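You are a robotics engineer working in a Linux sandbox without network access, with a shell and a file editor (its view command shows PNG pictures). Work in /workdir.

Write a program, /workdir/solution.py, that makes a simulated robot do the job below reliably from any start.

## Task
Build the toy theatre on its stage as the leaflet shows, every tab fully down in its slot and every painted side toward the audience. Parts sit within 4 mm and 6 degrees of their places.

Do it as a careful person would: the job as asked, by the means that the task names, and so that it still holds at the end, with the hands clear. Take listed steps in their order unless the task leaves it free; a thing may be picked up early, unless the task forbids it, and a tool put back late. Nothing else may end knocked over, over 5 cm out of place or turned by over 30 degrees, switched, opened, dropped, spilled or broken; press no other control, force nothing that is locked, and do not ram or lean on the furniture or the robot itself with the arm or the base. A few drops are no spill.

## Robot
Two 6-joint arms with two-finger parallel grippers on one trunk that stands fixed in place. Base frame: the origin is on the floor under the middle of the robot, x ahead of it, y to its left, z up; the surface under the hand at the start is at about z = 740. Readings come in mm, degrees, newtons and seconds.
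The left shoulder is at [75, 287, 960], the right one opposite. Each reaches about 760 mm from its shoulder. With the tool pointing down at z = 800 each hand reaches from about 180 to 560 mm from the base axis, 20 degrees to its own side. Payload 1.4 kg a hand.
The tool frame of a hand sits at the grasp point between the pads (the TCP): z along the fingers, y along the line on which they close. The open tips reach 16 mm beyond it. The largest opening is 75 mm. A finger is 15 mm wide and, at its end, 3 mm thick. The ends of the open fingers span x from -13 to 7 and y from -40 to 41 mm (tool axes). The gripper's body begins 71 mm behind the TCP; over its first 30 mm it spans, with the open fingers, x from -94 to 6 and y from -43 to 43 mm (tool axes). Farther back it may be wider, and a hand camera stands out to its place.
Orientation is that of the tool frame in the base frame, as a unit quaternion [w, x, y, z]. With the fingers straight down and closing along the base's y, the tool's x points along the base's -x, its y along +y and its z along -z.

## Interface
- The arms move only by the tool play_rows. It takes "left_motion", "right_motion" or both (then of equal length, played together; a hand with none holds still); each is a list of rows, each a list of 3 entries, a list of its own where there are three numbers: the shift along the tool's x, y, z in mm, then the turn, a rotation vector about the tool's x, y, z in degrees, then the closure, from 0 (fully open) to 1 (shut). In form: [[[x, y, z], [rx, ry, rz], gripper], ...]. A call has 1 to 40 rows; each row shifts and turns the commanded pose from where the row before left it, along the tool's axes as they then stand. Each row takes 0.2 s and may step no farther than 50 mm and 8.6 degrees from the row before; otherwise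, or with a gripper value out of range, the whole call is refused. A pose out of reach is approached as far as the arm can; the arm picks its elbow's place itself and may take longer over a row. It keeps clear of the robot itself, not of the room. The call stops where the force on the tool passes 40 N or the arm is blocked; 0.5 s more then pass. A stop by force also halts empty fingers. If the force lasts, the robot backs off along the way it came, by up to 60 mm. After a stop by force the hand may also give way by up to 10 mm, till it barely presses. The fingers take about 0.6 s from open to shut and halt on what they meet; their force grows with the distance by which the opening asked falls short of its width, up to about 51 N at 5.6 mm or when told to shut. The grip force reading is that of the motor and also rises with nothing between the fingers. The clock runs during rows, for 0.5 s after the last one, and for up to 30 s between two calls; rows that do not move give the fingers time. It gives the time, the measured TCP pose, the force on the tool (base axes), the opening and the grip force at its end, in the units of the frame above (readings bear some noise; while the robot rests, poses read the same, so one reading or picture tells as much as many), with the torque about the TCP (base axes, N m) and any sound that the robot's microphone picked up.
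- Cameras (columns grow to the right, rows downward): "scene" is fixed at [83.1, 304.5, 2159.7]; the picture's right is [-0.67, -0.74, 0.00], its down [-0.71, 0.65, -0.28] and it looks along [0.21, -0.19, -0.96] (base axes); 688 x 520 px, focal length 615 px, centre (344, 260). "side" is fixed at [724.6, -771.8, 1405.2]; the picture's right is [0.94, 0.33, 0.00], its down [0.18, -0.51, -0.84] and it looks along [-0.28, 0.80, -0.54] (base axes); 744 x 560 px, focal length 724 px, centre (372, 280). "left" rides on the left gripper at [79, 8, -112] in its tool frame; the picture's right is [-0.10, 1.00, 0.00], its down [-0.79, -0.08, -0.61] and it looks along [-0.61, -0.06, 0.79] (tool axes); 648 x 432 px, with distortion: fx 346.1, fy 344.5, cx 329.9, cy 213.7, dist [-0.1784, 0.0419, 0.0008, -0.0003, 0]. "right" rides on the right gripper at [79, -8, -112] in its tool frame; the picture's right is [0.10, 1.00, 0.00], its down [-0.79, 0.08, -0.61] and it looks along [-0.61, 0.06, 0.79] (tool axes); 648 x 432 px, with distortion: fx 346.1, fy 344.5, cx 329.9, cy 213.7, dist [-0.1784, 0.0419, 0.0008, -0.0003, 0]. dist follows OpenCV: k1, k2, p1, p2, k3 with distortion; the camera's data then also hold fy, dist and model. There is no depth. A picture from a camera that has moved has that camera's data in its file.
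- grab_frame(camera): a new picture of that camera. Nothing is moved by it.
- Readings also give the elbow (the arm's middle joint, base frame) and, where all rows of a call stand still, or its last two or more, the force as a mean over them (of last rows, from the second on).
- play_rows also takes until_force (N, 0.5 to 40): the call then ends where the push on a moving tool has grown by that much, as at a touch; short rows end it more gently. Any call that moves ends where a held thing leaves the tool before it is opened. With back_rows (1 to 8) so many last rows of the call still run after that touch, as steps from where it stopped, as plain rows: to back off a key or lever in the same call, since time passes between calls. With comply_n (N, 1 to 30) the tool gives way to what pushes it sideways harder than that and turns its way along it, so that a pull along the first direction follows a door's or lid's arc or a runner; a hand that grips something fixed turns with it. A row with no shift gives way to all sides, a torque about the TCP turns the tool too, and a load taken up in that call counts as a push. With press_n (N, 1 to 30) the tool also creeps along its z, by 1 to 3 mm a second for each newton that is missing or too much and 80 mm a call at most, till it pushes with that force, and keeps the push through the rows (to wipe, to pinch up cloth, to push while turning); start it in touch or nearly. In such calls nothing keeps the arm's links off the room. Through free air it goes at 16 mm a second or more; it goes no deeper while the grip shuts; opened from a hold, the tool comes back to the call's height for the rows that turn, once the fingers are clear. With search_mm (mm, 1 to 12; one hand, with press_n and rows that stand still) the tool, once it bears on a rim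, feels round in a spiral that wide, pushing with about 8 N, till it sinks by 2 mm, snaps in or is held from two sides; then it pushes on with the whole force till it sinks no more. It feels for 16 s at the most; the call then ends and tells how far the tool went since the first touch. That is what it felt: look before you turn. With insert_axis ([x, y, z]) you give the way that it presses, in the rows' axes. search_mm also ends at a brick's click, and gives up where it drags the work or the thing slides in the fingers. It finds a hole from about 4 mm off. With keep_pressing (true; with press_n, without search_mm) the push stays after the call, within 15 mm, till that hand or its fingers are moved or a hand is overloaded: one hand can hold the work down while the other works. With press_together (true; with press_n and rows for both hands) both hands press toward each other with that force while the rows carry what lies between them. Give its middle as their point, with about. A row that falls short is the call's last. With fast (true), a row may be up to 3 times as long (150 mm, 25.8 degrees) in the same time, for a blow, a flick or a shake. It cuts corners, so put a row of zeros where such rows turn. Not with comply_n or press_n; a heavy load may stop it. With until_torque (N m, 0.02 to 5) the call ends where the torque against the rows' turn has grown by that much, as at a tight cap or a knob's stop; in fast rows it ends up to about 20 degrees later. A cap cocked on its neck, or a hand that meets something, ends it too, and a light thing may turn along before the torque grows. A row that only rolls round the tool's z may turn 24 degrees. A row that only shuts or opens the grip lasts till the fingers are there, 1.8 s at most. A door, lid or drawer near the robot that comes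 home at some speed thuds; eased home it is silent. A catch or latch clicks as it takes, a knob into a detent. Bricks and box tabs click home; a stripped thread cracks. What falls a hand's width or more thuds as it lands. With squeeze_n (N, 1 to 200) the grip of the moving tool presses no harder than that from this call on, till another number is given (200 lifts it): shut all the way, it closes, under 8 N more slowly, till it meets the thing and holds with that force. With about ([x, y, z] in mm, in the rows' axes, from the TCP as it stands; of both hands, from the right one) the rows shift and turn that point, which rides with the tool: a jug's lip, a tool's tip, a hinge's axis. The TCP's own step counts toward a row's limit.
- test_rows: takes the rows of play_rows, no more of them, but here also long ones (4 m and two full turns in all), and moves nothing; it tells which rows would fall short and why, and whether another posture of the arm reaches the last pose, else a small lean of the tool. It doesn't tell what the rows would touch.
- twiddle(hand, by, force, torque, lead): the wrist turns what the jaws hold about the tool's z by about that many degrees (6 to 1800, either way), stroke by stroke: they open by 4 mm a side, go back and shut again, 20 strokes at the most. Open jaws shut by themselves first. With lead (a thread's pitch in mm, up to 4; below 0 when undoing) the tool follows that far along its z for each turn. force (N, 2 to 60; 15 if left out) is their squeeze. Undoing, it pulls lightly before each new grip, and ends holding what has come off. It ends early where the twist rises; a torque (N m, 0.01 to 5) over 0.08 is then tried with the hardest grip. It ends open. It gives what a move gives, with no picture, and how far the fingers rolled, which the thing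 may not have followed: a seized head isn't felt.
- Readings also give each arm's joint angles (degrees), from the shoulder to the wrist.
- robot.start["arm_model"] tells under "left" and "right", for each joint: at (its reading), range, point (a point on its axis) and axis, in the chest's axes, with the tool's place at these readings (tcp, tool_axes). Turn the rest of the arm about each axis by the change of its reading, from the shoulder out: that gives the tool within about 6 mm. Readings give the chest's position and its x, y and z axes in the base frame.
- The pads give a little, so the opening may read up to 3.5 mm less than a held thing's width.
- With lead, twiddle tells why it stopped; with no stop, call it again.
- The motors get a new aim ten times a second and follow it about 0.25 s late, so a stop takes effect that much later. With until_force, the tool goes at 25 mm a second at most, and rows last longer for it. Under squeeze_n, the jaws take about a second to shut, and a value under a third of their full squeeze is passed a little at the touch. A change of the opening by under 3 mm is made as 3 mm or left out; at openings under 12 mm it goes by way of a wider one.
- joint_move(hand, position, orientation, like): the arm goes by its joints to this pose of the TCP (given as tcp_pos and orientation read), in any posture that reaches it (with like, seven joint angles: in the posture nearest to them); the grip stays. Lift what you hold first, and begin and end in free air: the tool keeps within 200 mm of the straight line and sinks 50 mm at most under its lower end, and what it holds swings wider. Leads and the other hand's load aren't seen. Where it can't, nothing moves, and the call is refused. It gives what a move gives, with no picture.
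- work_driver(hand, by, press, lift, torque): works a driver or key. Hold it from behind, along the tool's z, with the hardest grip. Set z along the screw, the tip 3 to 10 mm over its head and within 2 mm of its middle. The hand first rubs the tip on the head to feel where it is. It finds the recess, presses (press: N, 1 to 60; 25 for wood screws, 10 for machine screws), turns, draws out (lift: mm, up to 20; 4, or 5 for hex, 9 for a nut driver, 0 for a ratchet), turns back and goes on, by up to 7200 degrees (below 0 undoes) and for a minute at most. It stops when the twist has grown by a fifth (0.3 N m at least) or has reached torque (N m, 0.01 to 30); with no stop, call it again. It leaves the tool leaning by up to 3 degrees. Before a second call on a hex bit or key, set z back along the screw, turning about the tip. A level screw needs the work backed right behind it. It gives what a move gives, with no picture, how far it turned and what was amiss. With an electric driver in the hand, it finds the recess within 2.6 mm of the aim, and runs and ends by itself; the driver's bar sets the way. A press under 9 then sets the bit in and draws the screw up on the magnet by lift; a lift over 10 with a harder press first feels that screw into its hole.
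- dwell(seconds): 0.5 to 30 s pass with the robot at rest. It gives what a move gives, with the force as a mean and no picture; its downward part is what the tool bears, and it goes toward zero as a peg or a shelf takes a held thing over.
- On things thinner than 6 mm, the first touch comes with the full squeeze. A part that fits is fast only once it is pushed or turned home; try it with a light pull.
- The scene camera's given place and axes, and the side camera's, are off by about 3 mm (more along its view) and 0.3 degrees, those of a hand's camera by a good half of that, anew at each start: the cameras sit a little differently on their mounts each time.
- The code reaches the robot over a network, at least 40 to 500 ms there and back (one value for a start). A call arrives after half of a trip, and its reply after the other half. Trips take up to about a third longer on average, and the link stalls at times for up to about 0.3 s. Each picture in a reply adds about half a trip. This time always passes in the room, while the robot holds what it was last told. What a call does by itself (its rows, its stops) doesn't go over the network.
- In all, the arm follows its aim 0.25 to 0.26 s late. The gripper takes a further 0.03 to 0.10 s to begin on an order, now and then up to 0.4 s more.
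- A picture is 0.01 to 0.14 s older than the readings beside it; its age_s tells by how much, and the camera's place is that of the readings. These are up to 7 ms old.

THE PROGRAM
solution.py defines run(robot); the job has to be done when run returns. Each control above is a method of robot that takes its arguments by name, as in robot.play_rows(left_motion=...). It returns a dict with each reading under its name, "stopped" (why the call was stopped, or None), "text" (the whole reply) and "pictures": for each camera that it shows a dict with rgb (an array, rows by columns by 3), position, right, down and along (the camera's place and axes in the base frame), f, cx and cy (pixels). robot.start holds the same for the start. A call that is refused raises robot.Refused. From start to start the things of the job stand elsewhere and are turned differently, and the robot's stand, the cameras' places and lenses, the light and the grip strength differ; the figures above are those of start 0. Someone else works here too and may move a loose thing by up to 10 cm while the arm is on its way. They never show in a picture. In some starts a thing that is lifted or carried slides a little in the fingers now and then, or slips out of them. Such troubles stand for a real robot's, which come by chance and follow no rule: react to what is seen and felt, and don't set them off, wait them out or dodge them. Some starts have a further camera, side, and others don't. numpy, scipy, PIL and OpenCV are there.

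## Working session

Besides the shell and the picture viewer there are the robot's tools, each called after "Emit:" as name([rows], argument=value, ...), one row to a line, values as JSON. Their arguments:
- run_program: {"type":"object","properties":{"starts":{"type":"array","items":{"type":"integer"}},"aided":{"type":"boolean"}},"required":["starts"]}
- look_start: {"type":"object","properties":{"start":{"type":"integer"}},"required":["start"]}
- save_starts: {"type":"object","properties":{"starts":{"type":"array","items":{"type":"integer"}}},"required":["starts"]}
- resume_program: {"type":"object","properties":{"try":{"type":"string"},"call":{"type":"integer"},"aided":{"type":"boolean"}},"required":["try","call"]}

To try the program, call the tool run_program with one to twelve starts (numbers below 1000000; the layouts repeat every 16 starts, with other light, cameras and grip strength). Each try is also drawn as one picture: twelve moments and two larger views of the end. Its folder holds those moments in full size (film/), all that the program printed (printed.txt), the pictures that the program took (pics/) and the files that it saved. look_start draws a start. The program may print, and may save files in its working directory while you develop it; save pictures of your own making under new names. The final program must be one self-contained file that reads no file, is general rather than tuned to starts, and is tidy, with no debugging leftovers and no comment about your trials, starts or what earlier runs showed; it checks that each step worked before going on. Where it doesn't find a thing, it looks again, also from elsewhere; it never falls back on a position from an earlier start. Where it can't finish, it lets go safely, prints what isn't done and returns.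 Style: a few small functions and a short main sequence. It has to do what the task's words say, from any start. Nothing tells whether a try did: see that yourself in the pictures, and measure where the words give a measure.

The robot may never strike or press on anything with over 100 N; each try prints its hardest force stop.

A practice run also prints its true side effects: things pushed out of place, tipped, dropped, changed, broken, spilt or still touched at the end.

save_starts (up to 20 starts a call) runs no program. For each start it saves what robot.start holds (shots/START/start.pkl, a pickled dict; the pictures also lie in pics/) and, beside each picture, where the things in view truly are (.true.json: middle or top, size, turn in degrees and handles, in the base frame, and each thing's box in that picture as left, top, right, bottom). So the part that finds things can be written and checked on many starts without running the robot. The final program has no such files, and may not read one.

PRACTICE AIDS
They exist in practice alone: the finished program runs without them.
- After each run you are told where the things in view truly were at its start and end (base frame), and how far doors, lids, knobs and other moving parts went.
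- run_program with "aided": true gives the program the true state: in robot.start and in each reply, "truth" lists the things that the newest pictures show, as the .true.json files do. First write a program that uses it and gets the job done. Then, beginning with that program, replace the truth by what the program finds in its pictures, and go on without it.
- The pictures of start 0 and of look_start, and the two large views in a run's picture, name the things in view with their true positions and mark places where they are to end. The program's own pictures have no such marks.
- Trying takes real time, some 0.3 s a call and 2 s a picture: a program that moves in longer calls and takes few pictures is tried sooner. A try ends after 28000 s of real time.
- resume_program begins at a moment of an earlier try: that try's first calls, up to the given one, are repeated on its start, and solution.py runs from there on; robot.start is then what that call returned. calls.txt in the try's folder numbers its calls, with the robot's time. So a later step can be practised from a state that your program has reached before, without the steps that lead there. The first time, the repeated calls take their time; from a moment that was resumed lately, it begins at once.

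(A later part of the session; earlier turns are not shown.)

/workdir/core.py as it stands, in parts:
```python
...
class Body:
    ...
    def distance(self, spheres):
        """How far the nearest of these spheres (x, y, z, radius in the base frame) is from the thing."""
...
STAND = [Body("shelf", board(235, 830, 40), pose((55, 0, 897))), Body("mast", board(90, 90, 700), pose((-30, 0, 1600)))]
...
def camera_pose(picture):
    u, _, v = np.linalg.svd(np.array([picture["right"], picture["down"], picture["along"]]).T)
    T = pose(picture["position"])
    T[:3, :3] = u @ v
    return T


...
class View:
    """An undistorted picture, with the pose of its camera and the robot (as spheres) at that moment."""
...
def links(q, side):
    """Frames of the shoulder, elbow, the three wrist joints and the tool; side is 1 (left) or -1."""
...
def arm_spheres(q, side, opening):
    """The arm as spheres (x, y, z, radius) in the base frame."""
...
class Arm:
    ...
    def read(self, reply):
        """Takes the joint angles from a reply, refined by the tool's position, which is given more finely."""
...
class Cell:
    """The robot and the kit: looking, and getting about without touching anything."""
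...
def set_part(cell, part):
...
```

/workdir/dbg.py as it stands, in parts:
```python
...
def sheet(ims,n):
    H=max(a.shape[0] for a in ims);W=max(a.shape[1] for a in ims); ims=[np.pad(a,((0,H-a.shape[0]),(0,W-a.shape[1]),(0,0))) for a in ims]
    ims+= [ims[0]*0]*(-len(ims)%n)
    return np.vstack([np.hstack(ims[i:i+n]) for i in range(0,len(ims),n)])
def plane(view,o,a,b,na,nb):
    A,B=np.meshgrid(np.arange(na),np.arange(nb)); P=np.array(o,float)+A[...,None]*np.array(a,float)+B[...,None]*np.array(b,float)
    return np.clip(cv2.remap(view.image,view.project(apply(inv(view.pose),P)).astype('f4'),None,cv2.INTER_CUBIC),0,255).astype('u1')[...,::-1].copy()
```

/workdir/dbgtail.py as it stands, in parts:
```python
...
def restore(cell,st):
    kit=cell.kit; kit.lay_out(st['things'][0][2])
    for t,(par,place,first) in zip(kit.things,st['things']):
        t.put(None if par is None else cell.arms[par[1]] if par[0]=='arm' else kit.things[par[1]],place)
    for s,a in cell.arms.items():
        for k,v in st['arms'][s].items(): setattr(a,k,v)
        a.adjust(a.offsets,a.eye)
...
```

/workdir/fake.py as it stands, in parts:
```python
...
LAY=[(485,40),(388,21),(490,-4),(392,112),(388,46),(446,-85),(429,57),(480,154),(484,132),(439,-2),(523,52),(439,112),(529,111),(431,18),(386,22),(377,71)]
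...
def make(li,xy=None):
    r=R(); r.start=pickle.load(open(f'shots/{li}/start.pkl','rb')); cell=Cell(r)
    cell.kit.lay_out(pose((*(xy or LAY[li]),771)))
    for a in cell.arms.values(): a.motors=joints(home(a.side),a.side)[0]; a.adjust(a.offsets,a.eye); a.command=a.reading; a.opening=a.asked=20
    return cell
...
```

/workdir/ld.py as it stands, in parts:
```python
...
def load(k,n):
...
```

```bash
cd /workdir; cat dbgtail.py tail1.py fake.py ld.py zoom.py; cat layouts.txt | head -40; ls runs shots
```

```text
# ================= DEBUG
import pickle, time, traceback, base64
np.set_printoptions(precision=1,suppress=True,linewidth=200)
class Counter:
    def __init__(s,r,n0=0): s._r=r; s.n=n0; s.start=r.start; s.Refused=r.Refused; s.t=0; s.pics=0; s.last=None
    def __getattr__(s,k):
        f=getattr(s._r,k)
        def g(**kw):
            r=f(**kw); s.n+=1; s.t=r.get('time',s.t); s.pics+=k=='grab_frame'; s.last=r
            if r.get('stopped'): print('   !stopped',k,r['stopped'][:90])
            for key in r:
                if 'out of reach' in key or 'sound' in key or 'heard' in key: print('   !',key[:80],str(r[key])[:80])
            return r
        return g
def _overlay(view,bodies,scale=1.0,gain=1.3):
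    im=cv2.resize(np.clip(view.image*gain,0,255).astype('u1'),None,fx=scale,fy=scale,interpolation=cv2.INTER_CUBIC)[...,::-1].copy()
    for b in bodies:
        s=view.edges(b)
        if not len(s): continue
        T=inv(view.pose)@b.pose; m,n,ok=view.measure(T,s,2); p=view.project(apply(T,s[:,:3])); e=np.abs(((p-m)*n).sum(1))
        for (u,v),o,ee in zip(p,ok,e):
            cv2.circle(im,(int(((u+.5)*scale-.5)*16),int(((v+.5)*scale-.5)*16)),10,(0,255,0) if o and ee<.8 else (0,0,255) if o else (255,0,255),-1,cv2.LINE_AA,4)
    return im
D={'cell':None,'k':0,'pic':0}
def state(cell):
    kit=cell.kit; idx=lambda p: None if p is None else ('arm',p.side) if isinstance(p,Arm) else ('thing',kit.things.index(p))
    return dict(call=cell.robot.n,things=[(idx(t.parent),t.place,getattr(t,'first',None)) for t in kit.things],
        arms={s:{k:getattr(a,k) for k in ('offsets','trim','way','eye','command','asked','motors','opening','aim','landings')} for s,a in cell.arms.items()})
def restore(cell,st):
    kit=cell.kit; kit.lay_out(st['things'][0][2])
    for t,(par,place,first) in zip(kit.things,st['things']):
        t.put(None if par is None else cell.arms[par[1]] if par[0]=='arm' else kit.things[par[1]],place)
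    for s,a in cell.arms.items():
        for k,v in st['arms'][s].items(): setattr(a,k,v)
        a.adjust(a.offsets,a.eye)
def save(tag):
    cell=D['cell']; pickle.dump(state(cell),open('st_%03d_%s.pkl'%(cell.robot.n,tag.replace(' ','_')),'wb'))
def wrap(name,after=None,before=None,cls=None):
    f=getattr(cls,name) if cls else globals()[name]
    def g(*a,**k):
        if before: before(*a)
        r=f(*a,**k)
        if after: after(r,*a)
        return r
    setattr(cls,name,g) if cls else globals().__setitem__(name,g)
_view=Cell.view
def view_(self,arm=None):
    D['cell']=self; v=_view(self,arm); D['pic']+=1; v.n=D['pic']
    pickle.dump((state(self),arm.name if arm else 'scene',v.pose),open('view_%03d.pkl'%v.n,'wb')); return v
Cell.view=view_
_fp=find_part
def find_part(views,part,spread):
    p0=part.place; D['k']+=1
    try:
        fit=_fp(views,part,spread); print('     fit#%d v%d %s n%d %.2f d%s mv%s'%(D['k'],views[-1].n,part.name[:8],fit.count,fit.share,np.round(fit.doubt[:3],2).tolist(),twist(inv(p0)@part.place))); return fit
    finally:
        ims=[_overlay(v,[part,D['cell'].kit.stage]) for v in views]; H=max(i.shape[0] for i in ims)
        cv2.imwrite('w%03d.jpg'%D['k'],np.hstack([np.pad(i,((0,H-i.shape[0]),(0,0),(0,0))) for i in ims]),[1,88])
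_loc=Cell.locate
def loc_(self,view,thing):
    p0=thing.place
    try: fit=_loc(self,view,thing)
    except Trouble: cv2.imwrite('fail%03d.jpg'%view.n,_overlay(view,[thing])); raise
    if VERB>1: print('       loc v%d %s n%d %.2f d%s at%s'%(view.n,thing.name,fit.count,fit.share,np.round(fit.doubt[:3],2).tolist(),twist(inv(thing.first)@thing.place)))
    return fit
Cell.locate=loc_
VERB=2
def gname(G): return 'pinch(%.0f,%.0f) z=(%.2f,%.2f,%.2f)'%(*apply(G,(-1,0,5))[1:],*G[:3,2])
wrap('next_place',after=lambda r,cell,part: print('== %s t%.0f c%d p%d %s -> %s%s cost %.1f %s open %s'%(part.name,cell.robot.t,cell.robot.n,cell.robot.pics,r[1][1].name,r[0][0].name,r[0][1][:2,3],r[1][0],gname(r[1][2]),[s.opening for s in r[1][3]])),before=lambda cell,part: save(part.name))
wrap('tab_error',after=lambda r,part,holder,slot: VERB>1 and print('       tab %.2f h %.1f'%r,twist(inv(holder.pose@slot)@part.pose@pose((0,0,-TAB)))))
wrap('release',after=lambda r,*a: print('   released',r))
wrap('grip',cls=Arm,after=lambda r,a,o: VERB>1 and print('       grip',o,a.opening))
wrap('settle',cls=Arm,after=lambda r,a,T: VERB>1 and print('       settle',(a.pose-T)[:3,3],'way',a.way.astype(int),'trim',np.round(a.trim,2).tolist()))
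wrap('sighting',after=lambda r,cell,arm,thing: r is None and print('   no sighting',arm.name,thing.name,D['pic']))
def run(robot):
    cell=Cell(Counter(robot)); D['cell']=cell
    try:
        clear_view(cell); find_stage(cell); print(twist(cell.kit.stage.place))
        cell.kit.beam.place=cell.kit.stage.place@pose((-140,0,0))
        x,m=calibrate(cell); print('cal',x,'\n',m[29:].reshape(-1,6).std(0),len(m[29:])//6,twist(cell.kit.stage.place))
        for n in ["bridge","gondola","wave","harlequin","lady","clown","doctor","pink house","orange house","backdrop","left curtain","right curtain","left column","right column"]: set_part(cell,cell.kit.parts[n])
        save('end')
    except Exception: traceback.print_exc(file=__import__('sys').stdout)
    print('\n'*60)
"""offline stand-in for the robot: perfect arms, no pictures"""
from dbg import *
import core
LAY=[(485,40),(388,21),(490,-4),(392,112),(388,46),(446,-85),(429,57),(480,154),(484,132),(439,-2),(523,52),(439,112),(529,111),(431,18),(386,22),(377,71)]
ORDER=["bridge","gondola","wave","harlequin","lady","clown","doctor","pink house","orange house","backdrop","left curtain","right curtain","left column","right column"]
class R: pass
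def make(li,xy=None):
    r=R(); r.start=pickle.load(open(f'shots/{li}/start.pkl','rb')); cell=Cell(r)
    cell.kit.lay_out(pose((*(xy or LAY[li]),771)))
    for a in cell.arms.values(): a.motors=joints(home(a.side),a.side)[0]; a.adjust(a.offsets,a.eye); a.command=a.reading; a.opening=a.asked=20
    return cell
def play(self,commands,**o):
    self.rows=getattr(self,'rows',0)+len(commands); self.motors=commands[-1]; self.opening=self.asked; self.adjust(self.offsets,self.eye)
Arm.play=play; core.FRICTION[:]=0
def grip(self,o): self.asked=self.opening=o
Arm.grip=grip
Cell.view=lambda s,a=None:None; Cell.locate=lambda *a:None; Cell.anchor=lambda *a:None; core.find_part=lambda *a:None
def gname(G):
    z=G[:3,2]; return 'pinch(%.0f,%.0f) z=(%.2f,%.2f,%.2f) cam(%.1f,%.1f)'%(*apply(G,(-1,0,5))[1:],*z,*G[:2,0])
if __name__=='__main__':
  import sys
  for li in map(int,sys.argv[1:]):
    cell=make(li); print('layout',li,LAY[li])
    o=core.next_place
    def np_(cell,part):
        t=time.time(); r=o(cell,part); (h,s),(c,arm,G,st)=r
        print('  %-14s'%part.name,arm.name,'->',h.name,s[:2,3],'cost %.1f'%c,gname(G),'open',[x.opening for x in st],'%.1fs'%(time.time()-t),end=' '); return r
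    core.next_place=np_
    for n in ORDER:
        t=time.time(); r0=[getattr(a,'rows',0) for a in cell.arms.values()]
        try: set_part(cell,cell.kit.parts[n])
        except Trouble as e:
            print('  ',n,'TROUBLE',e,end=''); p=cell.kit.parts[n]; p.put(*p.goal)
            for a in cell.arms.values(): a.motors=joints(home(a.side),a.side)[0]; a.adjust(a.offsets,a.eye)
        print('| %.1fs rows'%(time.time()-t),[getattr(a,'rows',0)-x for a,x in zip(cell.arms.values(),r0)])
    core.next_place=o
from dbg import *
import glob,json,os,re,core
src=open('dbgtail.py').read(); exec(src[src.index('def restore'):src.index('def save')])
class R: pass
def rundir(k): return glob.glob('runs/%03d_*'%k)[0]
def load(k,n):
    d=rundir(k); r=R(); r.start=pickle.load(open('shots/%d/start.pkl'%(int(d.split('start')[1])%16),'rb')); cell=Cell(r)
    st,name,P=pickle.load(open(d+'/view_%03d.pkl'%n,'rb'))
    for s,a in st['arms'].items():
        if 'reading' in a: a['motors']=joints(a.pop('reading'),s)[0]
    restore(cell,st)
    files=[f for f in sorted(glob.glob(d+'/pics/*.png'),key=lambda f:int(os.path.basename(f).split('_')[0])) if not os.path.basename(f).startswith('000')]
    f=files[n-1]; assert name in f,(f,name)
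    pic=json.load(open(f[:-4]+'.json')); pic['rgb']=cv2.imread(f)[...,::-1].copy()
    for a,b in (('f','focal_px'),('f','fx')):
        if a not in pic and b in pic: pic[a]=pic[b]
    return cell,View(pic,P,cell.kit.things,np.vstack([a.spheres() for a in cell.arms.values()]))
from ld import *
import sys
def zoom(v,part,half=45,scale=5,extra=[]):
    c=v.project(apply(inv(v.pose)@part.pose,(0,0,15))); c=np.clip(c,half,v.size-half-1).astype(int)
    return overlay(v,[part]+extra,scale,(c[0]-half,c[1]-half,c[0]+half,c[1]+half))
def pair(k,n,name):
    cell,other=load(k,n); _,own=load(k,n-1); own.things=cell.kit.things; part=cell.kit.parts[name]; st=cell.kit.stage
    cell.locate(own,st); cell.anchor(other,st); return cell,own,other,part
if __name__=='__main__':
    k=int(sys.argv[1]); A=[];B=[]
    for a in sys.argv[2:]:
        n,name=a.split(':'); cell,own,other,part=pair(k,int(n),name); p0=part.place
        f=find_part([own,other],part,IN_HAND); print(n,f.count,f.share,f.doubt,twist(inv(p0)@part.place),twist(inv(part.goal[0].pose@part.goal[1])@part.pose),apply(inv(part.pose),other.pose[:3,3]))
        A.append(zoom(own,part,100,2.1,[cell.kit.stage])); B.append(zoom(other,part,42,5,[cell.kit.stage]))
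    cv2.imwrite('v/a.png',sheet(A+B,len(A)))
== 0 [485.0, 40.0, 760.0] -90.0 [270.0, 200.0, 22.0] ['scene', 'right', 'left', 'side'] [258.8, 87.3, 1012.6] [263.3, -460.3, 969.2] [-0.0, -0.1, 959.8]
    black doctor figure    [ -80. -255.   32.] [29.0, 3.0, 76.0] 0 1 
    black gondola          [-80. 230.  21.] [101.0, 3.0, 54.0] 0 0 
    blue backdrop          [ 87. 282.  69.] [216.0, 3.0, 150.0] 0 2 
    cream bridge           [-25. 332.  35.] [100.0, 3.0, 82.0] 0 0 
    gold mask crest        [-135. -282.   24.] [71.0, 3.0, 60.0] 0 0 
    left red curtain       [  85. -212.   62.] [45.0, 3.0, 136.0] 0 1 
    orange house           [ 30. 212.  62.] [60.0, 3.0, 137.0] 0 0 
    pink house             [ 30. 302.  62.] [59.0, 3.0, 137.0] 0 0 
    pink lady figure       [ -80. -366.   31.] [29.0, 3.0, 75.0] 0 1 
    red harlequin figure   [ -80. -310.   31.] [30.0, 3.0, 74.0] 0 0 
    right red curtain      [  85. -292.   62.] [46.0, 3.0, 136.0] 0 1 
    striped column         [  30. -374.   69.] [21.0, 21.0, 150.0] 0 0 
    striped column         [  30. -327.   69.] [21.0, 21.0, 150.0] 0 0 
    teal wave strip        [-135.  324.   11.] [114.0, 3.0, 34.0] 0 0 
    white clown figure     [ -80. -198.   34.] [29.0, 3.0, 81.0] 0 1 
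== 1 [388.0, 21.0, 760.0] -91.0 [270.0, 200.0, 22.0] ['scene', 'right', 'left', 'side'] [316.1, 103.5, 972.2] [314.9, -114.1, 971.0] [-0.2, -0.1, 959.8]
    black doctor figure    [ -83. -253.   32.] [29.0, 3.0, 76.0] 0 1 
    black gondola          [-78. 231.  21.] [101.0, 3.0, 54.0] 0 0 
    blue backdrop          [ 89. 282.  69.] [216.0, 3.0, 150.0] 0 2 
    cream bridge           [-23. 333.  35.] [100.0, 3.0, 82.0] 0 0 
    gold mask crest        [-138. -280.   24.] [71.0, 3.0, 60.0] 0 0 
    left red curtain       [  83. -213.   62.] [45.0, 3.0, 136.0] 0 1 
    orange house           [ 31. 212.  62.] [60.0, 3.0, 137.0] 0 0 
    pink house             [ 32. 302.  62.] [59.0, 3.0, 137.0] 0 0 
    pink lady figure       [ -84. -366.   31.] [29.0, 3.0, 75.0] 0 1 
    red harlequin figure   [ -83. -309.   31.] [30.0, 3.0, 74.0] 0 0 
    right red curtain      [  82. -293.   62.] [46.0, 3.0, 136.0] 0 1 
    striped column         [  27. -375.   69.] [21.0, 21.0, 150.0] 0 0 
    striped column         [  27. -328.   69.] [21.0, 21.0, 150.0] 0 0 
    teal wave strip        [-133.  325.   11.] [114.0, 3.0, 34.0] 0 0 
    white clown figure     [ -83. -197.   34.] [29.0, 3.0, 81.0] 0 1 
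== 2 [490.0, -4.0, 760.0] -90.0 [270.0, 200.0, 22.0] ['scene', 'right', 'left', 'side'] [276.0, 445.4, 1019.3] [336.6, -205.8, 970.8] [-0.2, -0.0, 959.9]
    black doctor figure    [ -80. -255.   32.] [29.0, 3.0, 76.0] 0 1 
    black gondola          [-79. 229.  21.] [101.0, 3.0, 54.0] 0 0 
    blue backdrop          [ 87. 282.  69.] [216.0, 3.0, 150.0] 0 2 
    cream bridge           [-24. 332.  35.] [100.0, 3.0, 82.0] 0 0 
    gold mask crest        [-135. -282.   24.] [71.0, 3.0, 60.0] 0 0 
    left red curtain       [  85. -212.   62.] [45.0, 3.0, 136.0] 0 1 
    orange house           [ 31. 212.  62.] [60.0, 3.0, 137.0] 0 0 
runs:
002_start1
003_start0
004_start13
005_start13
006_start13
007_start13
008_start13
009_start13
010_start13
011_start13
012_start13
013_start13
014_start13
015_start13
016_start13

shots:
0
1
10
11
12
13
14
15
2
3
4
5
6
7
8
9
```

View /workdir/start0/pics/000_side.png

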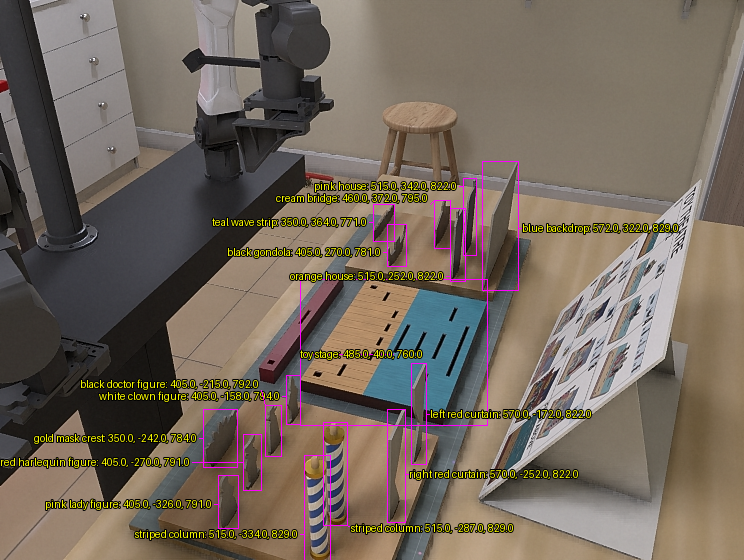

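```bash
cd /workdir; cat dbg.py; ls runs/015_start13 | head -80; ls runs/015_start13/film; sed -n 1,140p runs/015_start13/printed.txt | cut -c1-200
```

```text
import numpy as np, cv2, pickle, time
from core import *
np.set_printoptions(precision=2,suppress=True,linewidth=200)
def overlay(view,bodies,scale=1.5,crop=None,gain=1.4):
    im=cv2.resize(np.clip(view.image*gain,0,255).astype('u1'),None,fx=scale,fy=scale,interpolation=cv2.INTER_CUBIC)[...,::-1].copy()
    for b in bodies:
        s=view.edges(b)
        if not len(s): continue
        T=inv(view.pose)@b.pose; m,n,ok=view.measure(T,s,2); p=view.project(apply(T,s[:,:3])); e=np.abs(((p-m)*n).sum(1))
        for (u,v),o,ee in zip(p,ok,e):
            cv2.circle(im,(int(((u+.5)*scale-.5)*16),int(((v+.5)*scale-.5)*16)),14,(0,255,0) if o and ee<.8 else (0,0,255) if o else (255,0,255),-1,cv2.LINE_AA,4)
    if crop is not None: im=im[int(crop[1]*scale):int(crop[3]*scale),int(crop[0]*scale):int(crop[2]*scale)]
    return im
def sheet(ims,n):
    H=max(a.shape[0] for a in ims);W=max(a.shape[1] for a in ims); ims=[np.pad(a,((0,H-a.shape[0]),(0,W-a.shape[1]),(0,0))) for a in ims]
    ims+= [ims[0]*0]*(-len(ims)%n)
    return np.vstack([np.hstack(ims[i:i+n]) for i in range(0,len(ims),n)])
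def plane(view,o,a,b,na,nb):
    A,B=np.meshgrid(np.arange(na),np.arange(nb)); P=np.array(o,float)+A[...,None]*np.array(a,float)+B[...,None]*np.array(b,float)
    return np.clip(cv2.remap(view.image,view.project(apply(inv(view.pose),P)).astype('f4'),None,cv2.INTER_CUBIC),0,255).astype('u1')[...,::-1].copy()
calls.txt
film
film.png
pics
printed.txt
solution.py
st_037_bridge.pkl
st_064_gondola.pkl
st_093_wave.pkl
st_127_harlequin.pkl
st_157_lady.pkl
st_217_clown.pkl
st_248_doctor.pkl
st_284_pink_house.pkl
st_320_orange_house.pkl
st_354_backdrop.pkl
st_381_left_curtain.pkl
view_001.pkl
view_002.pkl
view_003.pkl
view_004.pkl
view_005.pkl
view_006.pkl
view_007.pkl
view_008.pkl
view_009.pkl
view_010.pkl
view_011.pkl
view_012.pkl
view_013.pkl
view_014.pkl
view_015.pkl
view_016.pkl
view_017.pkl
view_018.pkl
view_019.pkl
view_020.pkl
view_021.pkl
view_022.pkl
view_023.pkl
view_024.pkl
view_025.pkl
view_026.pkl
view_027.pkl
view_028.pkl
view_029.pkl
view_030.pkl
view_031.pkl
view_032.pkl
view_033.pkl
view_034.pkl
view_035.pkl
view_036.pkl
view_037.pkl
view_038.pkl
view_039.pkl
view_040.pkl
view_041.pkl
view_042.pkl
view_043.pkl
view_044.pkl
view_045.pkl
view_046.pkl
view_047.pkl
view_048.pkl
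view_049.pkl
view_050.pkl
view_051.pkl
view_052.pkl
view_053.pkl
view_054.pkl
view_055.pkl
view_056.pkl
view_057.pkl
view_058.pkl
view_059.pkl
view_060.pkl
view_061.pkl
view_062.pkl
view_063.pkl
00_0s.png
01_28s.png
02_82s.png
03_110s.png
04_146s.png
05_212s.png
06_264s.png
07_384s.png
08_478s.png
09_604s.png
10_843s.png
11_916s.png
[428.3  19.9 771.    0.    0.   -0.9]
cal [ 5.2 -2.3 -0.7  0.2  1.6 -2.2 -0.4  0.9  1.  -0.6  1.8 -0.9  1.9 -0.   0.  -0.1 -0.   2.  -0.3  0.5 -3.1  0.8  0.3  1.8  0.7 -2.5  0.1 -0.  -0. ] 
 [0.6 1.  0.5 1.  0.8 0.6] 14 [432.8  29.9 770.3   0.    0.    0.9]
== bridge t122 c37 p15 left -> stage[58.  0.] cost 7.4 pinch(0,50) z=(-0.00,-0.50,-0.87) open [29.0, 29.0]
       loc v16 rack n84 0.90 d[0.1, 0.44, 0.18] at[-3.3 -1.2  0.3  0.5  0.  -0.3]
       settle [-1.7 -0.1 -1. ] way [ 1  1  1 -1  1  1] trim [0.04, -0.26, 0.14, 0.45, -0.06, 0.25]
       grip 0 2.2
       settle [-0.3  0.2  0.3] way [ 1  1  1 -1  1  1] trim [0.04, 0.01, -0.14, 0.09, 0.01, 0.04]
       loc v17 stage n359 1.00 d[0.04, 0.19, 0.09] at[-0.2 -2.   1.1 -0.3 -0.2 -0.2]
       loc v18 stage n328 0.86 d[0.16, 0.14, 0.1] at[ 0.4  1.3  0.8  0.3  0.  -0.1]
     fit#1 v18 bridge n102 0.84 d[0.07, 0.22, 0.14] mv[ 0.1 -0.1 -0.5 -0.1 -0.2 -0.1]
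       settle [0.4 1.  1.1] way [ 1  1  1 -1  1  1] trim [0.11, 0.19, -0.37, -0.09, 0.04, 0.04]
       tab 0.79 h 17.1 [ 0.7  0.8  5.1 -0.2 -0.2  0.1]
       loc v19 stage n347 0.99 d[0.04, 0.19, 0.08] at[-0.3 -2.6  1.1 -0.3 -0.2 -0.2]
       loc v20 stage n327 0.87 d[0.16, 0.15, 0.1] at[ 0.5  1.4  1.1  0.3  0.  -0.1]
     fit#2 v20 bridge n96 0.86 d[0.1, 0.2, 0.13] mv[-0.  -0.3 -0.  -0.3  0.  -0. ]
       tab 1.12 h 17.0 [ 0.8  1.1  5.  -0.4 -0.2  0.2]
       settle [ 0.3  0.7 -0.3] way [ 1  1  1 -1  1  1] trim [0.13, 0.21, -0.44, -0.16, 0.03, 0.03]
       tab 0.56 h 15.7 [ 0.5  0.6  3.7 -0.  -0.1  0.1]
       loc v21 stage n337 0.99 d[0.04, 0.19, 0.08] at[-0.4 -2.6  1.2 -0.3 -0.1 -0.2]
       loc v22 stage n326 0.88 d[0.15, 0.13, 0.1] at[ 0.7  1.6  1.3  0.3 -0.  -0.1]
     fit#3 v22 bridge n86 0.88 d[0.1, 0.22, 0.18] mv[0.  0.1 0.1 0.1 0.  0. ]
       tab 0.63 h 15.8 [ 0.6  0.6  3.8  0.1 -0.1  0.1]
       loc v23 stage n340 0.99 d[0.04, 0.17, 0.07] at[-0.4 -2.4  1.2 -0.4 -0.2 -0.2]
       loc v24 stage n295 0.89 d[0.16, 0.13, 0.1] at[ 0.8  1.6  1.5  0.3 -0.  -0.1]
     fit#4 v24 bridge n84 0.88 d[0.12, 0.21, 0.26] mv[-0.   0.1  0.6 -0.4  0.1  0. ]
       tab 0.33 h 8.0 [ 0.3  0.3 -4.  -0.2  0.1  0.1]
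       grip 29.0 29.2
       loc v25 stage n340 0.99 d[0.05, 0.23, 0.12] at[ 0.6 -2.5  2.4 -0.3 -0.3 -0.2]
       loc v26 stage n304 0.90 d[0.16, 0.15, 0.1] at[ 1.   1.9  2.1  0.4 -0.1 -0.1]
     fit#5 v26 bridge n102 0.79 d[0.14, 0.22, 0.16] mv[0.3 0.4 0.3 0.  0.1 0.1]
   released [0.3 0.4 0.3 0.  0.1 0.1]
== gondola t179 c64 p26 left -> stage[30.  0.] cost 9.2 pinch(2,28) z=(-0.00,-0.50,-0.87) open [29.0, 15.0]
       loc v27 rack n102 0.97 d[0.15, 0.17, 0.25] at[-2.3  0.6 -0.1  0.1 -0.   0.1]
       settle [-0.2  0.8 -2.5] way [ 1  1  1 -1  1  1] trim [0.13, -0.56, 0.11, 0.14, -0.11, 0.31]
       grip 0 2.2
       settle [-0.1 -0.9  0.8] way [ 1  1  1 -1  1  1] trim [0.07, -0.15, -0.08, -0.1, 0.22, 0.31]
       loc v28 stage n347 0.96 d[0.03, 0.2, 0.06] at[-0.7 -2.6  1.4 -0.4 -0.2 -0.2]
       loc v29 stage n331 0.89 d[0.18, 0.13, 0.1] at[-0.1  1.4  1.   0.3  0.  -0.1]
     fit#6 v29 gondola n55 0.81 d[0.15, 0.29, 0.2] mv[-0.  -1.7 -0.4  0.3 -0.1 -0.1]
       settle [-0.4  0.8  0.3] way [ 1  1  1 -1  1  1] trim [0.07, -0.05, -0.21, -0.15, 0.11, 0.19]
       tab 0.83 h 16.3 [-0.3  0.8  4.3  0.2 -0.   0.3]
       settle [-1.3  0.8 -1.5] way [ 1  1  1 -1  1  1] trim [0.07, -0.07, -0.27, -0.14, 0.1, 0.15]
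       tab 1.50 h 14.5 [-1.4  0.8  2.5  0.2  0.3  0.1]
       settle [ 0.  -0.1  0.2] way [ 1  1  1 -1  1  1] trim [0.07, -0.03, -0.34, -0.22, 0.12, 0.13]
       tab 0.28 h 16.2 [ 0.2 -0.3  4.2 -0.1 -0.1  0. ]
       loc v30 stage n334 0.97 d[0.04, 0.17, 0.05] at[-1.1 -1.9  1.5 -0.3 -0.1 -0.2]
       loc v31 stage n328 0.90 d[0.18, 0.11, 0.1] at[ 0.2  1.8  1.6  0.3 -0.1 -0.1]
     fit#7 v31 gondola n59 0.80 d[0.25, 0.27, 0.18] mv[ 0.2  0.3 -0.2  0.1 -0.1  0.1]
       tab 0.80 h 16.0 [ 0.7 -0.8  4.  -0.1 -0.3  0.1]
       loc v32 stage n344 0.97 d[0.04, 0.15, 0.04] at[-0.8 -2.   1.2 -0.3 -0.2 -0.2]
       loc v33 stage n318 0.92 d[0.18, 0.12, 0.1] at[ 0.3  1.9  1.8  0.3 -0.  -0.1]
     fit#8 v33 gondola n43 0.72 d[0.33, 0.43, 0.21] mv[-0.1 -0.2 -0.2 -0.4 -0.2 -0.3]
       tab 0.90 h 7.4 [ 0.4 -0.9 -4.6 -0.4 -0.5 -0.1]
       grip 15.0 15.1
       loc v34 stage n344 0.98 d[0.04, 0.2, 0.07] at[-0.  -2.4  2.2 -0.4 -0.3 -0.2]
       loc v35 stage n320 0.92 d[0.18, 0.11, 0.1] at[ 0.6  2.2  2.3  0.3 -0.1 -0.1]
     fit#9 v35 gondola n98 0.77 d[0.14, 0.29, 0.18] mv[-0.  -0.1 -0.2  0.3 -0.1  0.1]
   released [-0.  -0.1 -0.2  0.3 -0.1  0.1]
== wave t253 c93 p35 left -> stage[2. 0.] cost 8.2 pinch(0,16) z=(-0.00,-0.00,-1.00) open [29.0, 29.0]
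       loc v36 rack n128 0.94 d[0.06, 0.17, 0.1] at[-3.7  1.4 -0.6  0.5  0.3 -0. ]
       settle [-0.8  0.6 -1.4] way [ 1  1  1 -1  1  1] trim [0.13, -0.41, -0.09, -0.11, 0.02, 0.05]
       grip 0 2.2
       settle [-0.7  1.2  0.5] way [ 1  1  1 -1  1  1] trim [0.06, 0.11, -0.57, -0.21, -0.11, 0.26]
       loc v37 stage n262 0.98 d[0.05, 0.15, 0.07] at[-0.3 -2.1  2.1 -0.2 -0.1 -0.2]
       loc v38 stage n297 0.92 d[0.27, 0.16, 0.23] at[ 0.7  0.8  0.1  0.1  0.  -0.1]
     fit#10 v38 wave n79 0.82 d[0.19, 0.29, 0.21] mv[-0.  -1.8 -0.2  0.3 -0.1 -0.2]
       settle [-0.9 -0.3 -0.6] way [ 1  1  1 -1  1  1] trim [0.03, 0.09, -0.59, -0.18, -0.05, 0.31]
       tab 1.09 h 15.4 [-1.  -0.4  3.4  0.   0.2 -0.2]
       settle [-1.1 -0.1 -0.2] way [ 1  1  1 -1  1  1] trim [0.01, 0.1, -0.63, -0.17, -0.01, 0.28]
       tab 1.21 h 15.8 [-1.2 -0.1  3.8 -0.   0.2  0.1]
       settle [ 0.  -0.7  0.6] way [ 1  1  1 -1  1  1] trim [0.01, 0.13, -0.64, -0.19, 0.03, 0.28]
       tab 0.89 h 16.7 [ 0.1 -0.9  4.7 -0.2 -0.  -0. ]
       loc v39 stage n237 0.95 d[0.05, 0.14, 0.06] at[-0.4 -2.   2.4 -0.2 -0.2 -0.2]
       loc v40 stage n296 0.94 d[0.32, 0.14, 0.27] at[ 1.   1.1  0.8  0.2 -0.  -0.1]
     fit#11 v40 wave n77 0.79 d[0.2, 0.29, 0.22] mv[-0.1 -0.  -0.2  0.4 -0.1 -0.1]
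       tab 0.90 h 16.1 [ 0.1 -0.9  4.1  0.2 -0.1 -0.1]
       settle [0.6 0.  0.4] way [ 1  1  1 -1  1  1] trim [0.01, 0.12, -0.58, -0.17, -0.01, 0.2]
       tab 0.91 h 16.4 [ 0.7 -0.   4.4  0.1 -0.2  0.3]
       settle [ 0.9 -0.1  0.3] way [ 1  1  1 -1  1  1] trim [0.0, 0.1, -0.53, -0.17, -0.09, 0.15]
       tab 1.19 h 16.3 [ 1.1 -0.1  4.3  0.1 -0.3  0.2]
       settle [-0.3  0.5  0.1] way [ 1  1  1 -1  1  1] trim [0.0, 0.08, -0.5, -0.11, -0.11, 0.15]
       tab 0.53 h 16.1 [-0.3  0.5  4.1  0.2  0.1 -0. ]
       loc v41 stage n250 0.97 d[0.05, 0.14, 0.06] at[-0.5 -1.8  2.2 -0.2 -0.1 -0.3]
       loc v42 stage n319 0.95 d[0.26, 0.15, 0.22] at[ 1.2  1.4  1.4  0.2 -0.  -0.1]
     fit#12 v42 wave n75 0.79 d[0.19, 0.28, 0.23] mv[ 0.1 -0.3 -0.1 -0.   0.2  0.3]
       tab 0.27 h 16.2 [-0.1 -0.   4.2  0.1  0.2  0.3]
       loc v43 stage n224 0.96 d[0.05, 0.14, 0.06] at[-0.2 -1.9  2.6 -0.2 -0.2 -0.3]
       loc v44 stage n304 0.96 d[0.26, 0.15, 0.22] at[ 1.2  1.4  1.5  0.3 -0.  -0.1]
     fit#13 v44 wave n63 0.78 d[0.2, 0.27, 0.26] mv[-0.2  0.3  0.2 -0.3 -0.1 -0.2]
       tab 0.44 h 9.5 [ 0.2 -0.4 -2.5 -0.3  0.   0.1]
       grip 29.0 29.2
       loc v45 stage n258 0.98 d[0.05, 0.16, 0.07] at[-0.8 -1.6  3.3 -0.1 -0.  -0.3]
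       loc v46 stage n326 0.97 d[0.25, 0.14, 0.21] at[ 1.4  1.6  1.9  0.3 -0.1 -0.1]
     fit#14 v46 wave n101 0.77 d[0.08, 0.34, 0.22] mv[-0.8  7.5 -1.4  0.   2.8 -0. ]
   released [-0.8  7.5 -1.4  0.   2.8 -0. ]
== harlequin t339 c127 p46 right -> stage[-26.  54.] cost 6.9 pinch(0,36) z=(0.00,0.50,-0.87) open [29.0, 29.0]
       loc v47 rack n86 0.87 d[0.1, 0.29, 0.17] at[-2.2 -0.9 -2.1  0.   0.2 -0. ]
       settle [-2.9  1.8 -2.1] way [ 1  1  1 -1  1  1] trim [-0.16, -0.02, -0.53, -0.34, 0.13, -0.15]
       grip 0 2.2
       settle [-0.3  0.6  0.3] way [ 1  1  1 -1  1  1] trim [-0.16, -0.05, -0.12, -0.06, -0.02, -0.15]
       loc v48 stage n184 0.97 d[0.07, 0.18, 0.15] at[-0.9  3.4  2.   0.5 -0.2  0.1]
       loc v49 stage n454 0.98 d[0.29, 0.14, 0.23] at[ 0.3 -1.1 -0.8 -0.   0.3  0.1]
     fit#15 v49 harlequi n38 0.90 d[0.1, 0.33, 0.42] mv[-0.4  2.4  0.6 -0.5  0.  -0.4]
       settle [0.  0.3 1.4] way [ 1  1  1 -1  1  1] trim [-0.16, 0.12, -0.31, -0.28, -0.01, -0.27]
       tab 0.68 h 17.4 [ 0.2  0.7  5.4  0.3 -0.1 -0.2]
       loc v50 stage n193 0.98 d[0.06, 0.18, 0.11] at[-1.4  2.9  1.5  0.4 -0.1  0.1]
       loc v51 stage n435 0.98 d[0.29, 0.14, 0.23] at[ 0.5 -1.2 -0.6 -0.1  0.2  0.1]
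     fit#16 v51 harlequi n24 0.71 d[0.16, 0.35, 0.53] mv[ 0.   0.   0.6  0.6  0.  -0.3]
       tab 1.26 h 18.5 [ 0.7  1.3  6.5  1.  -0.2 -0.5]
       settle [ 0.2 -0.   0.2] way [ 1  1  1 -1  1  1] trim [-0.17, 0.15, -0.37, -0.34, -0.04, -0.26]
       tab 0.43 h 16.2 [ 0.4  0.1  4.2  0.  -0.2  0. ]
       loc v52 stage n192 0.98 d[0.06, 0.18, 0.11] at[-1.2  3.2  1.6  0.5 -0.2  0.1]
       loc v53 stage n450 0.97 d[0.29, 0.14, 0.23] at[ 0.8 -1.3 -0.3 -0.1  0.2  0.1]
     fit#17 v53 harlequi n31 0.76 d[0.13, 0.41, 0.5] mv[-0.1 -0.3 -0.3  0.9  0.4  0.2]
       tab 0.31 h 15.8 [ 0.1 -0.3  3.8  0.9  0.3  0.1]
       loc v54 stage n191 0.96 d[0.06, 0.18, 0.1] at[-1.4  3.3  1.7  0.5 -0.1  0.1]
       loc v55 stage n414 0.96 d[0.31, 0.14, 0.24] at[ 0.9 -1.3 -0.1 -0.1  0.2  0.1]
     fit#18 v55 harlequi n24 0.73 d[0.15, 0.44, 0.46] mv[ 0.   0.1  0.2 -0.9 -0.  -0.4]
       tab 0.18 h 7.0 [-0.   0.2 -5.  -0.   0.2 -0.2]
       grip 29.0 29.2
       loc v56 stage n166 0.98 d[0.15, 0.23, 0.27] at[-0.3  3.6  2.5  0.5 -0.1  0.2]
       loc v57 stage n451 0.98 d[0.29, 0.14, 0.23] at[ 1.2 -1.5  0.5 -0.1  0.1  0.1]
     fit#19 v57 harlequi n75 0.87 d[0.14, 0.45, 0.25] mv[-0.2  0.7  0.1  0.5 -0.4  0.1]
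   released [-0.2  0.7  0.1  0.5 -0.4  0.1]
== lady t417 c157 p57 right -> stage[-26.  18.] cost 6.6 pinch(0,36) z=(0.00,0.34,-0.94) open [29.0, 29.0]
       loc v58 rack n279 0.95 d[0.08, 0.07, 0.11] at[-4.1 -0.  -2.1 -0.1  0.3 -0.1]
       settle [-1.8  2.3 -0.9] way [ 1  1  1 -1  1  1] trim [-0.34, 0.25, -0.67, -0.56, 0.11, -0.7]
       grip 0 2.2
       settle [1.3 0.1 0.4] way [ 1  1  1 -1  1  1] trim [-0.14, -0.1, 0.17, 0.05, -0.07, -0.22]
       loc v59 stage n215 0.97 d[0.05, 0.2, 0.09] at[-0.9  3.1  1.7  0.4 -0.1  0.1]
       loc v60 stage n376 0.98 d[0.24, 0.1, 0.17] at[ 0.2 -1.1 -0.5 -0.3  0.3  0.2]
     fit#20 v60 lady n28 0.93 d[0.37, 0.3, 0.47] mv[-0.5  1.3 -0.1  1.   0.1 -0.1]
       settle [-0.4 -0.9 -0.7] way [ 1  1  1 -1  1  1] trim [-0.1, -0.02, -0.06, -0.1, -0.01, -0.28]
       tab 0.71 h 15.3 [-0.5 -0.7  3.3  0.1  0.1 -0.2]
       loc v61 stage n201 0.95 d[0.05, 0.2, 0.08] at[-1.   2.7  1.4  0.3 -0.1  0. ]
       loc v62 stage n360 0.99 d[0.25, 0.1, 0.17] at[ 0.2 -0.7 -0.7 -0.2  0.3  0.2]
     fit#21 v62 lady n33 0.85 d[0.27, 0.28, 0.42] mv[-0.4  0.2  0.1  0.7  0.6  1.1]
       tab 1.14 h 15.8 [-1.   0.1  3.8  0.9  0.7  1. ]
       settle [-0.2  0.6  0.2] way [ 1  1  1 -1  1  1] trim [-0.1, 0.04, -0.15, -0.2, 0.04, -0.29]
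```

```bash
cd /workdir; grep -v '^$' runs/015_start13/printed.txt | tail -22 | cut -c1-220; tail -5 runs/015_start13/calls.txt | cut -c1-400; python3 -c "
import pickle
s=pickle.load(open('shots/13/start.pkl','rb')); print(s['arm_model']['left']['range']); print(s['arm_model']['right']['range']); print([k for k in s])"
```

```text
   released [ 0.1 -0.3  0.3 -0.1 -0.  -0.1]
== left curtain t852 c381 p145 right -> stage[-54.   96.6] cost 8.7 pinch(2,90) z=(0.00,0.64,-0.77) open [29.0, 29.0]
       loc v146 rack n54 0.98 d[0.81, 1.76, 1.93] at[-2.7 -1.1 -0.1 -0.1 -0.2 -0.1]
       settle [-0.8  0.6  0.6] way [ 1  1  1 -1  1  1] trim [-0.13, 0.34, -0.63, -0.64, 0.25, -0.17]
       grip 0 2.2
   ! left hand out of reach, approached as far as the arm can row 2 (row 2: the arm would meet the robot's body; short by 12.0 mm and 0.0 degr
Traceback (most recent call last):
  File "solution.py", line 1121, in run
    for n in ["bridge","gondola","wave","harlequin","lady","clown","doctor","pink house","orange house","backdrop","left curtain","right curtain","left column","right column"]: set_part(cell,cell.kit.parts[n])
                                                                                                                                                                                 ~~~~~~~~^^^^^^^^^^^^^^^^^^^^^^^^
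  File "solution.py", line 1034, in set_part
    insert(cell, arm, part, holder, slot)
    ~~~~~~^^^^^^^^^^^^^^^^^^^^^^^^^^^^^^^
  File "solution.py", line 997, in insert
    take_post(cell, cell.arms[-arm.side], part, holder)
    ~~~~~~~~~^^^^^^^^^^^^^^^^^^^^^^^^^^^^^^^^^^^^^^^^^^
  File "solution.py", line 947, in take_post
    cell.go(watcher, next(filter(None, paths), None))
    ~~~~~~~^^^^^^^^^^^^^^^^^^^^^^^^^^^^^^^^^^^^^^^^^^
  File "solution.py", line 751, in go
    raise Trouble(stop)
<run_path>.Trouble: left hand out of reach, approached as far as the arm can
390 891.4 s play_rows
391 901.2 s play_rows
392 905.2 s play_rows
393 915.1 s play_rows
394 916.1 s play_rows
[[-148.0, 173.0], [-88.0, 118.0], [0.0, 0.0], [2.0, 175.0], [-88.0, 88.0], [2.0, 178.0], [-118.0, 118.0]]
[[-148.0, 173.0], [-88.0, 118.0], [0.0, 0.0], [2.0, 175.0], [-88.0, 88.0], [2.0, 178.0], [-118.0, 118.0]]
['stopped', 'text', 'time', 'left_tcp_pos', 'left_orientation', 'left_wrist_force', 'left_moment', 'left_grip_width', 'left_finger_force', 'left_joint angles', 'left_elbow', 'right_tcp_pos', 'right_orientation', 'right_wrist_force', 'right_moment', 'right_grip_width', 'right_finger_force', 'right_joint angles', 'right_elbow', 'chest position', 'chest axes', 'pictures', 'arm_model']
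```

View /workdir/runs/015_start13/film/11_916s.png

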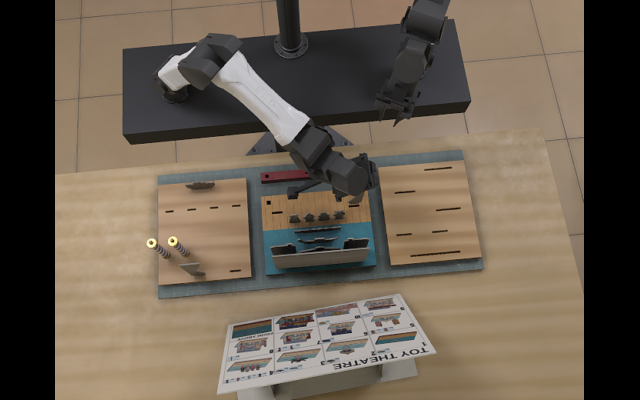

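```bash
cd /workdir; cat > t25.py <<'E'
from fake import *
src=open('dbgtail.py').read(); exec(src[src.index('def restore'):src.index('def save')])
cell=make(13); restore(cell,pickle.load(open('runs/015_start13/st_381_left_curtain.pkl','rb')))
g=Cell.go
def go(s,arm,path):
    print(arm.name,len(path)); 
    if arm.side>0:
        for q in path[::2]+path[-1:]:
            L=links(q,1); sp=arm_spheres(q,1,20); hand=sp[:-14]; up=np.vstack([sp[-14:-7],[(60,300,z,40) for z in (910,940,970,1000)]])
            print(q.round(),L[-1][:3,3].round(),L[3][:3,3].round(),round((cdist(hand[:,:3],up[:,:3])-hand[:,3:]-up[:,3]).min()), round(STAND[0].distance(sp[:-14])))
    g(s,arm,path)
Cell.go=go
set_part(cell,cell.kit.parts['left curtain'])
E
python3 t25.py 2>&1 | tail -40
```

```text
[-18.   2.  86.  83.  84.  -6.] [ 314.  372. 1050.] [ 326.  389. 1221.] 80 191
[-20.  -0.  88.  83.  85. -10.] [ 304.  379. 1050.] [ 317.  392. 1221.] 79 185
[-21.  -2.  89.  84.  85. -14.] [ 294.  385. 1050.] [ 308.  395. 1222.] 79 179
[-22.  -4.  91.  84.  85. -18.] [ 285.  391. 1050.] [ 298.  397. 1222.] 80 173
[-23.  -5.  92.  84.  86. -22.] [ 275.  397. 1050.] [ 289.  399. 1222.] 83 168
[-24.  -7.  98.  80.  86. -24.] [ 270.  400. 1035.] [ 284.  400. 1206.] 84 153
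[-24.  -8. 102.  77.  86. -24.] [ 270.  400. 1020.] [ 284.  400. 1191.] 84 141
right 58
left 40
[-25.  -9. 102.  78.  85. -21.] [ 262.  395. 1021.] [ 277.  400. 1192.] 78 137
[-22. -11. 102.  78.  85. -20.] [ 267.  383. 1028.] [ 276.  385. 1200.] 77 146
[-19. -12. 102.  77.  85. -19.] [ 270.  370. 1035.] [ 273.  371. 1207.] 76 154
[-15. -14. 102.  77.  85. -17.] [ 273.  357. 1042.] [ 270.  358. 1214.] 76 161
[-12. -16. 102.  77.  85. -16.] [ 274.  343. 1049.] [ 265.  345. 1221.] 76 168
[ -9. -18. 101.  77.  84. -15.] [ 275.  330. 1057.] [ 259.  332. 1228.] 75 174
[ -6. -19. 101.  77.  84. -14.] [ 274.  317. 1064.] [ 252.  321. 1234.] 75 179
[ -3. -21. 101.  76.  84. -12.] [ 273.  303. 1071.] [ 245.  310. 1240.] 75 184
[  0. -23. 101.  76.  84. -11.] [ 270.  290. 1078.] [ 237.  300. 1246.] 76 189
[  3. -25. 101.  76.  84. -10.] [ 266.  278. 1085.] [ 227.  291. 1252.] 76 194
[  6. -26. 101.  76.  83.  -8.] [ 262.  266. 1092.] [ 218.  283. 1257.] 76 198
[  9. -28. 100.  76.  83.  -7.] [ 256.  254. 1099.] [ 208.  276. 1262.] 77 202
[ 12. -30. 100.  75.  83.  -6.] [ 249.  243. 1105.] [ 197.  270. 1267.] 78 206
[ 15. -32. 100.  75.  83.  -5.] [ 242.  232. 1112.] [ 186.  265. 1271.] 79 210
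[ 19. -33. 100.  75.  83.  -3.] [ 234.  222. 1119.] [ 175.  262. 1276.] 80 214
[ 19. -37. 109.  70.  83.  -3.] [ 234.  222. 1089.] [ 175.  262. 1246.] 71 186
[ 19. -40. 118.  64.  83.  -3.] [ 234.  222. 1059.] [ 175.  262. 1216.] 53 158
[ 19. -43. 126.  59.  83.  -3.] [ 234.  222. 1029.] [ 175.  262. 1186.] 28 130
[ 19. -45. 134.  53.  83.  -3.] [234. 222. 999.] [ 175.  262. 1156.] 6 105
[ 19. -47. 141.  48.  83.  -3.] [234. 222. 969.] [ 175.  262. 1126.] -7 82
[ 19. -48. 144.  45.  83.  -3.] [234. 222. 954.] [ 175.  262. 1111.] -7 72
Traceback (most recent call last):
  File "/workdir/t25.py", line 13, in <module>
    set_part(cell,cell.kit.parts['left curtain'])
    ~~~~~~~~^^^^^^^^^^^^^^^^^^^^^^^^^^^^^^^^^^^^^
  File "/workdir/core.py", line 1034, in set_part
    insert(cell, arm, part, holder, slot)
    ~~~~~~^^^^^^^^^^^^^^^^^^^^^^^^^^^^^^^
  File "/workdir/core.py", line 1014, in insert
    raise Trouble("its tab does not go into the slot")
core.Trouble: its tab does not go into the slot
```

```bash
cd /workdir; cat > t26.py <<'E'
from dbg import *
from fake import LAY
ims=[]
for li in range(16):
    st=pickle.load(open(f'shots/{li}/start.pkl','rb')); out=[]
    for cam in ('scene','side'):
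        if cam not in st['pictures']: out.append(np.zeros((130,400,3),'u1')); continue
        p=st['pictures'][cam]; v=View(p,camera_pose(p),[],None)
        im=plane(v,(LAY[li][0]-60,LAY[li][1]+400,765),(0,-2,0),(-2,0,0),400,110)
        out.append(np.clip(im*1.4,0,255).astype('u1'))
    im=np.vstack(out); cv2.putText(im,str(li),(3,15),0,.5,(0,255,255),1); ims.append(im)
cv2.imwrite('v/a.png',sheet(ims,4))
E
python3 t26.py
```

```text
(no output)
```

View /workdir/v/a.png

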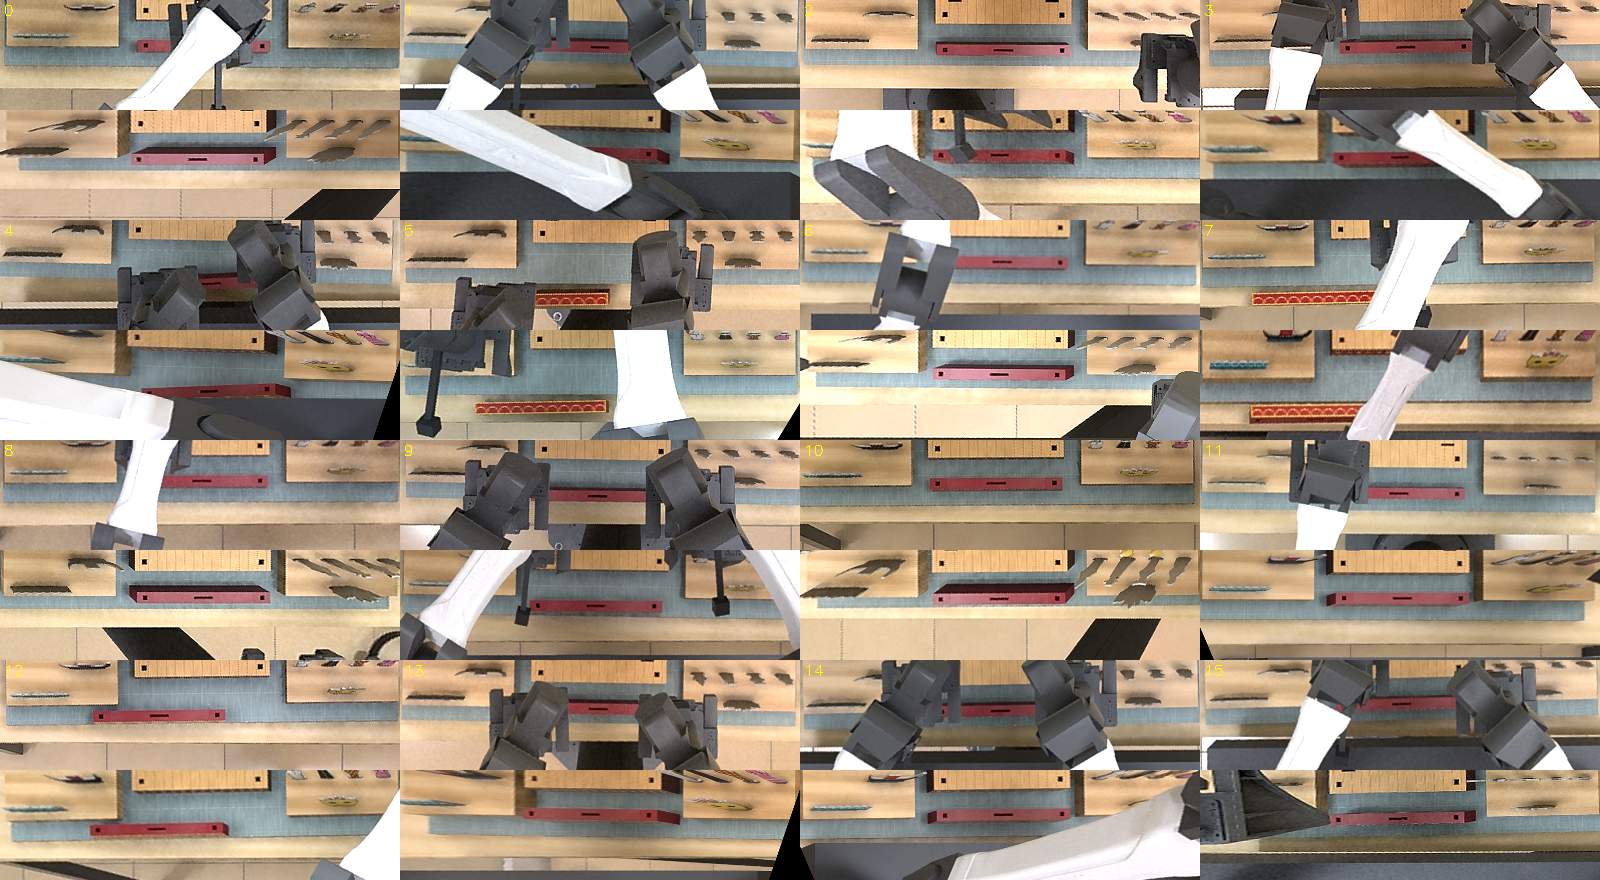

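```bash
cd /workdir; cat > t27.py <<'E'
from dbg import *
ims=[]
for li,c in ((5,'left'),(5,'right'),(7,'left'),(7,'right'),(12,'left'),(1,'left')):
    st=pickle.load(open(f'shots/{li}/start.pkl','rb')); im=np.clip(st['pictures'][c]['rgb'][...,::-1]*1.3,0,255).astype('u1').copy()
    cv2.putText(im,f'{li} {c}',(3,15),0,.5,(0,255,255),1); ims.append(im)
cv2.imwrite('v/a.png',sheet(ims,3))
E
python3 t27.py
```

```text
(no output)
```

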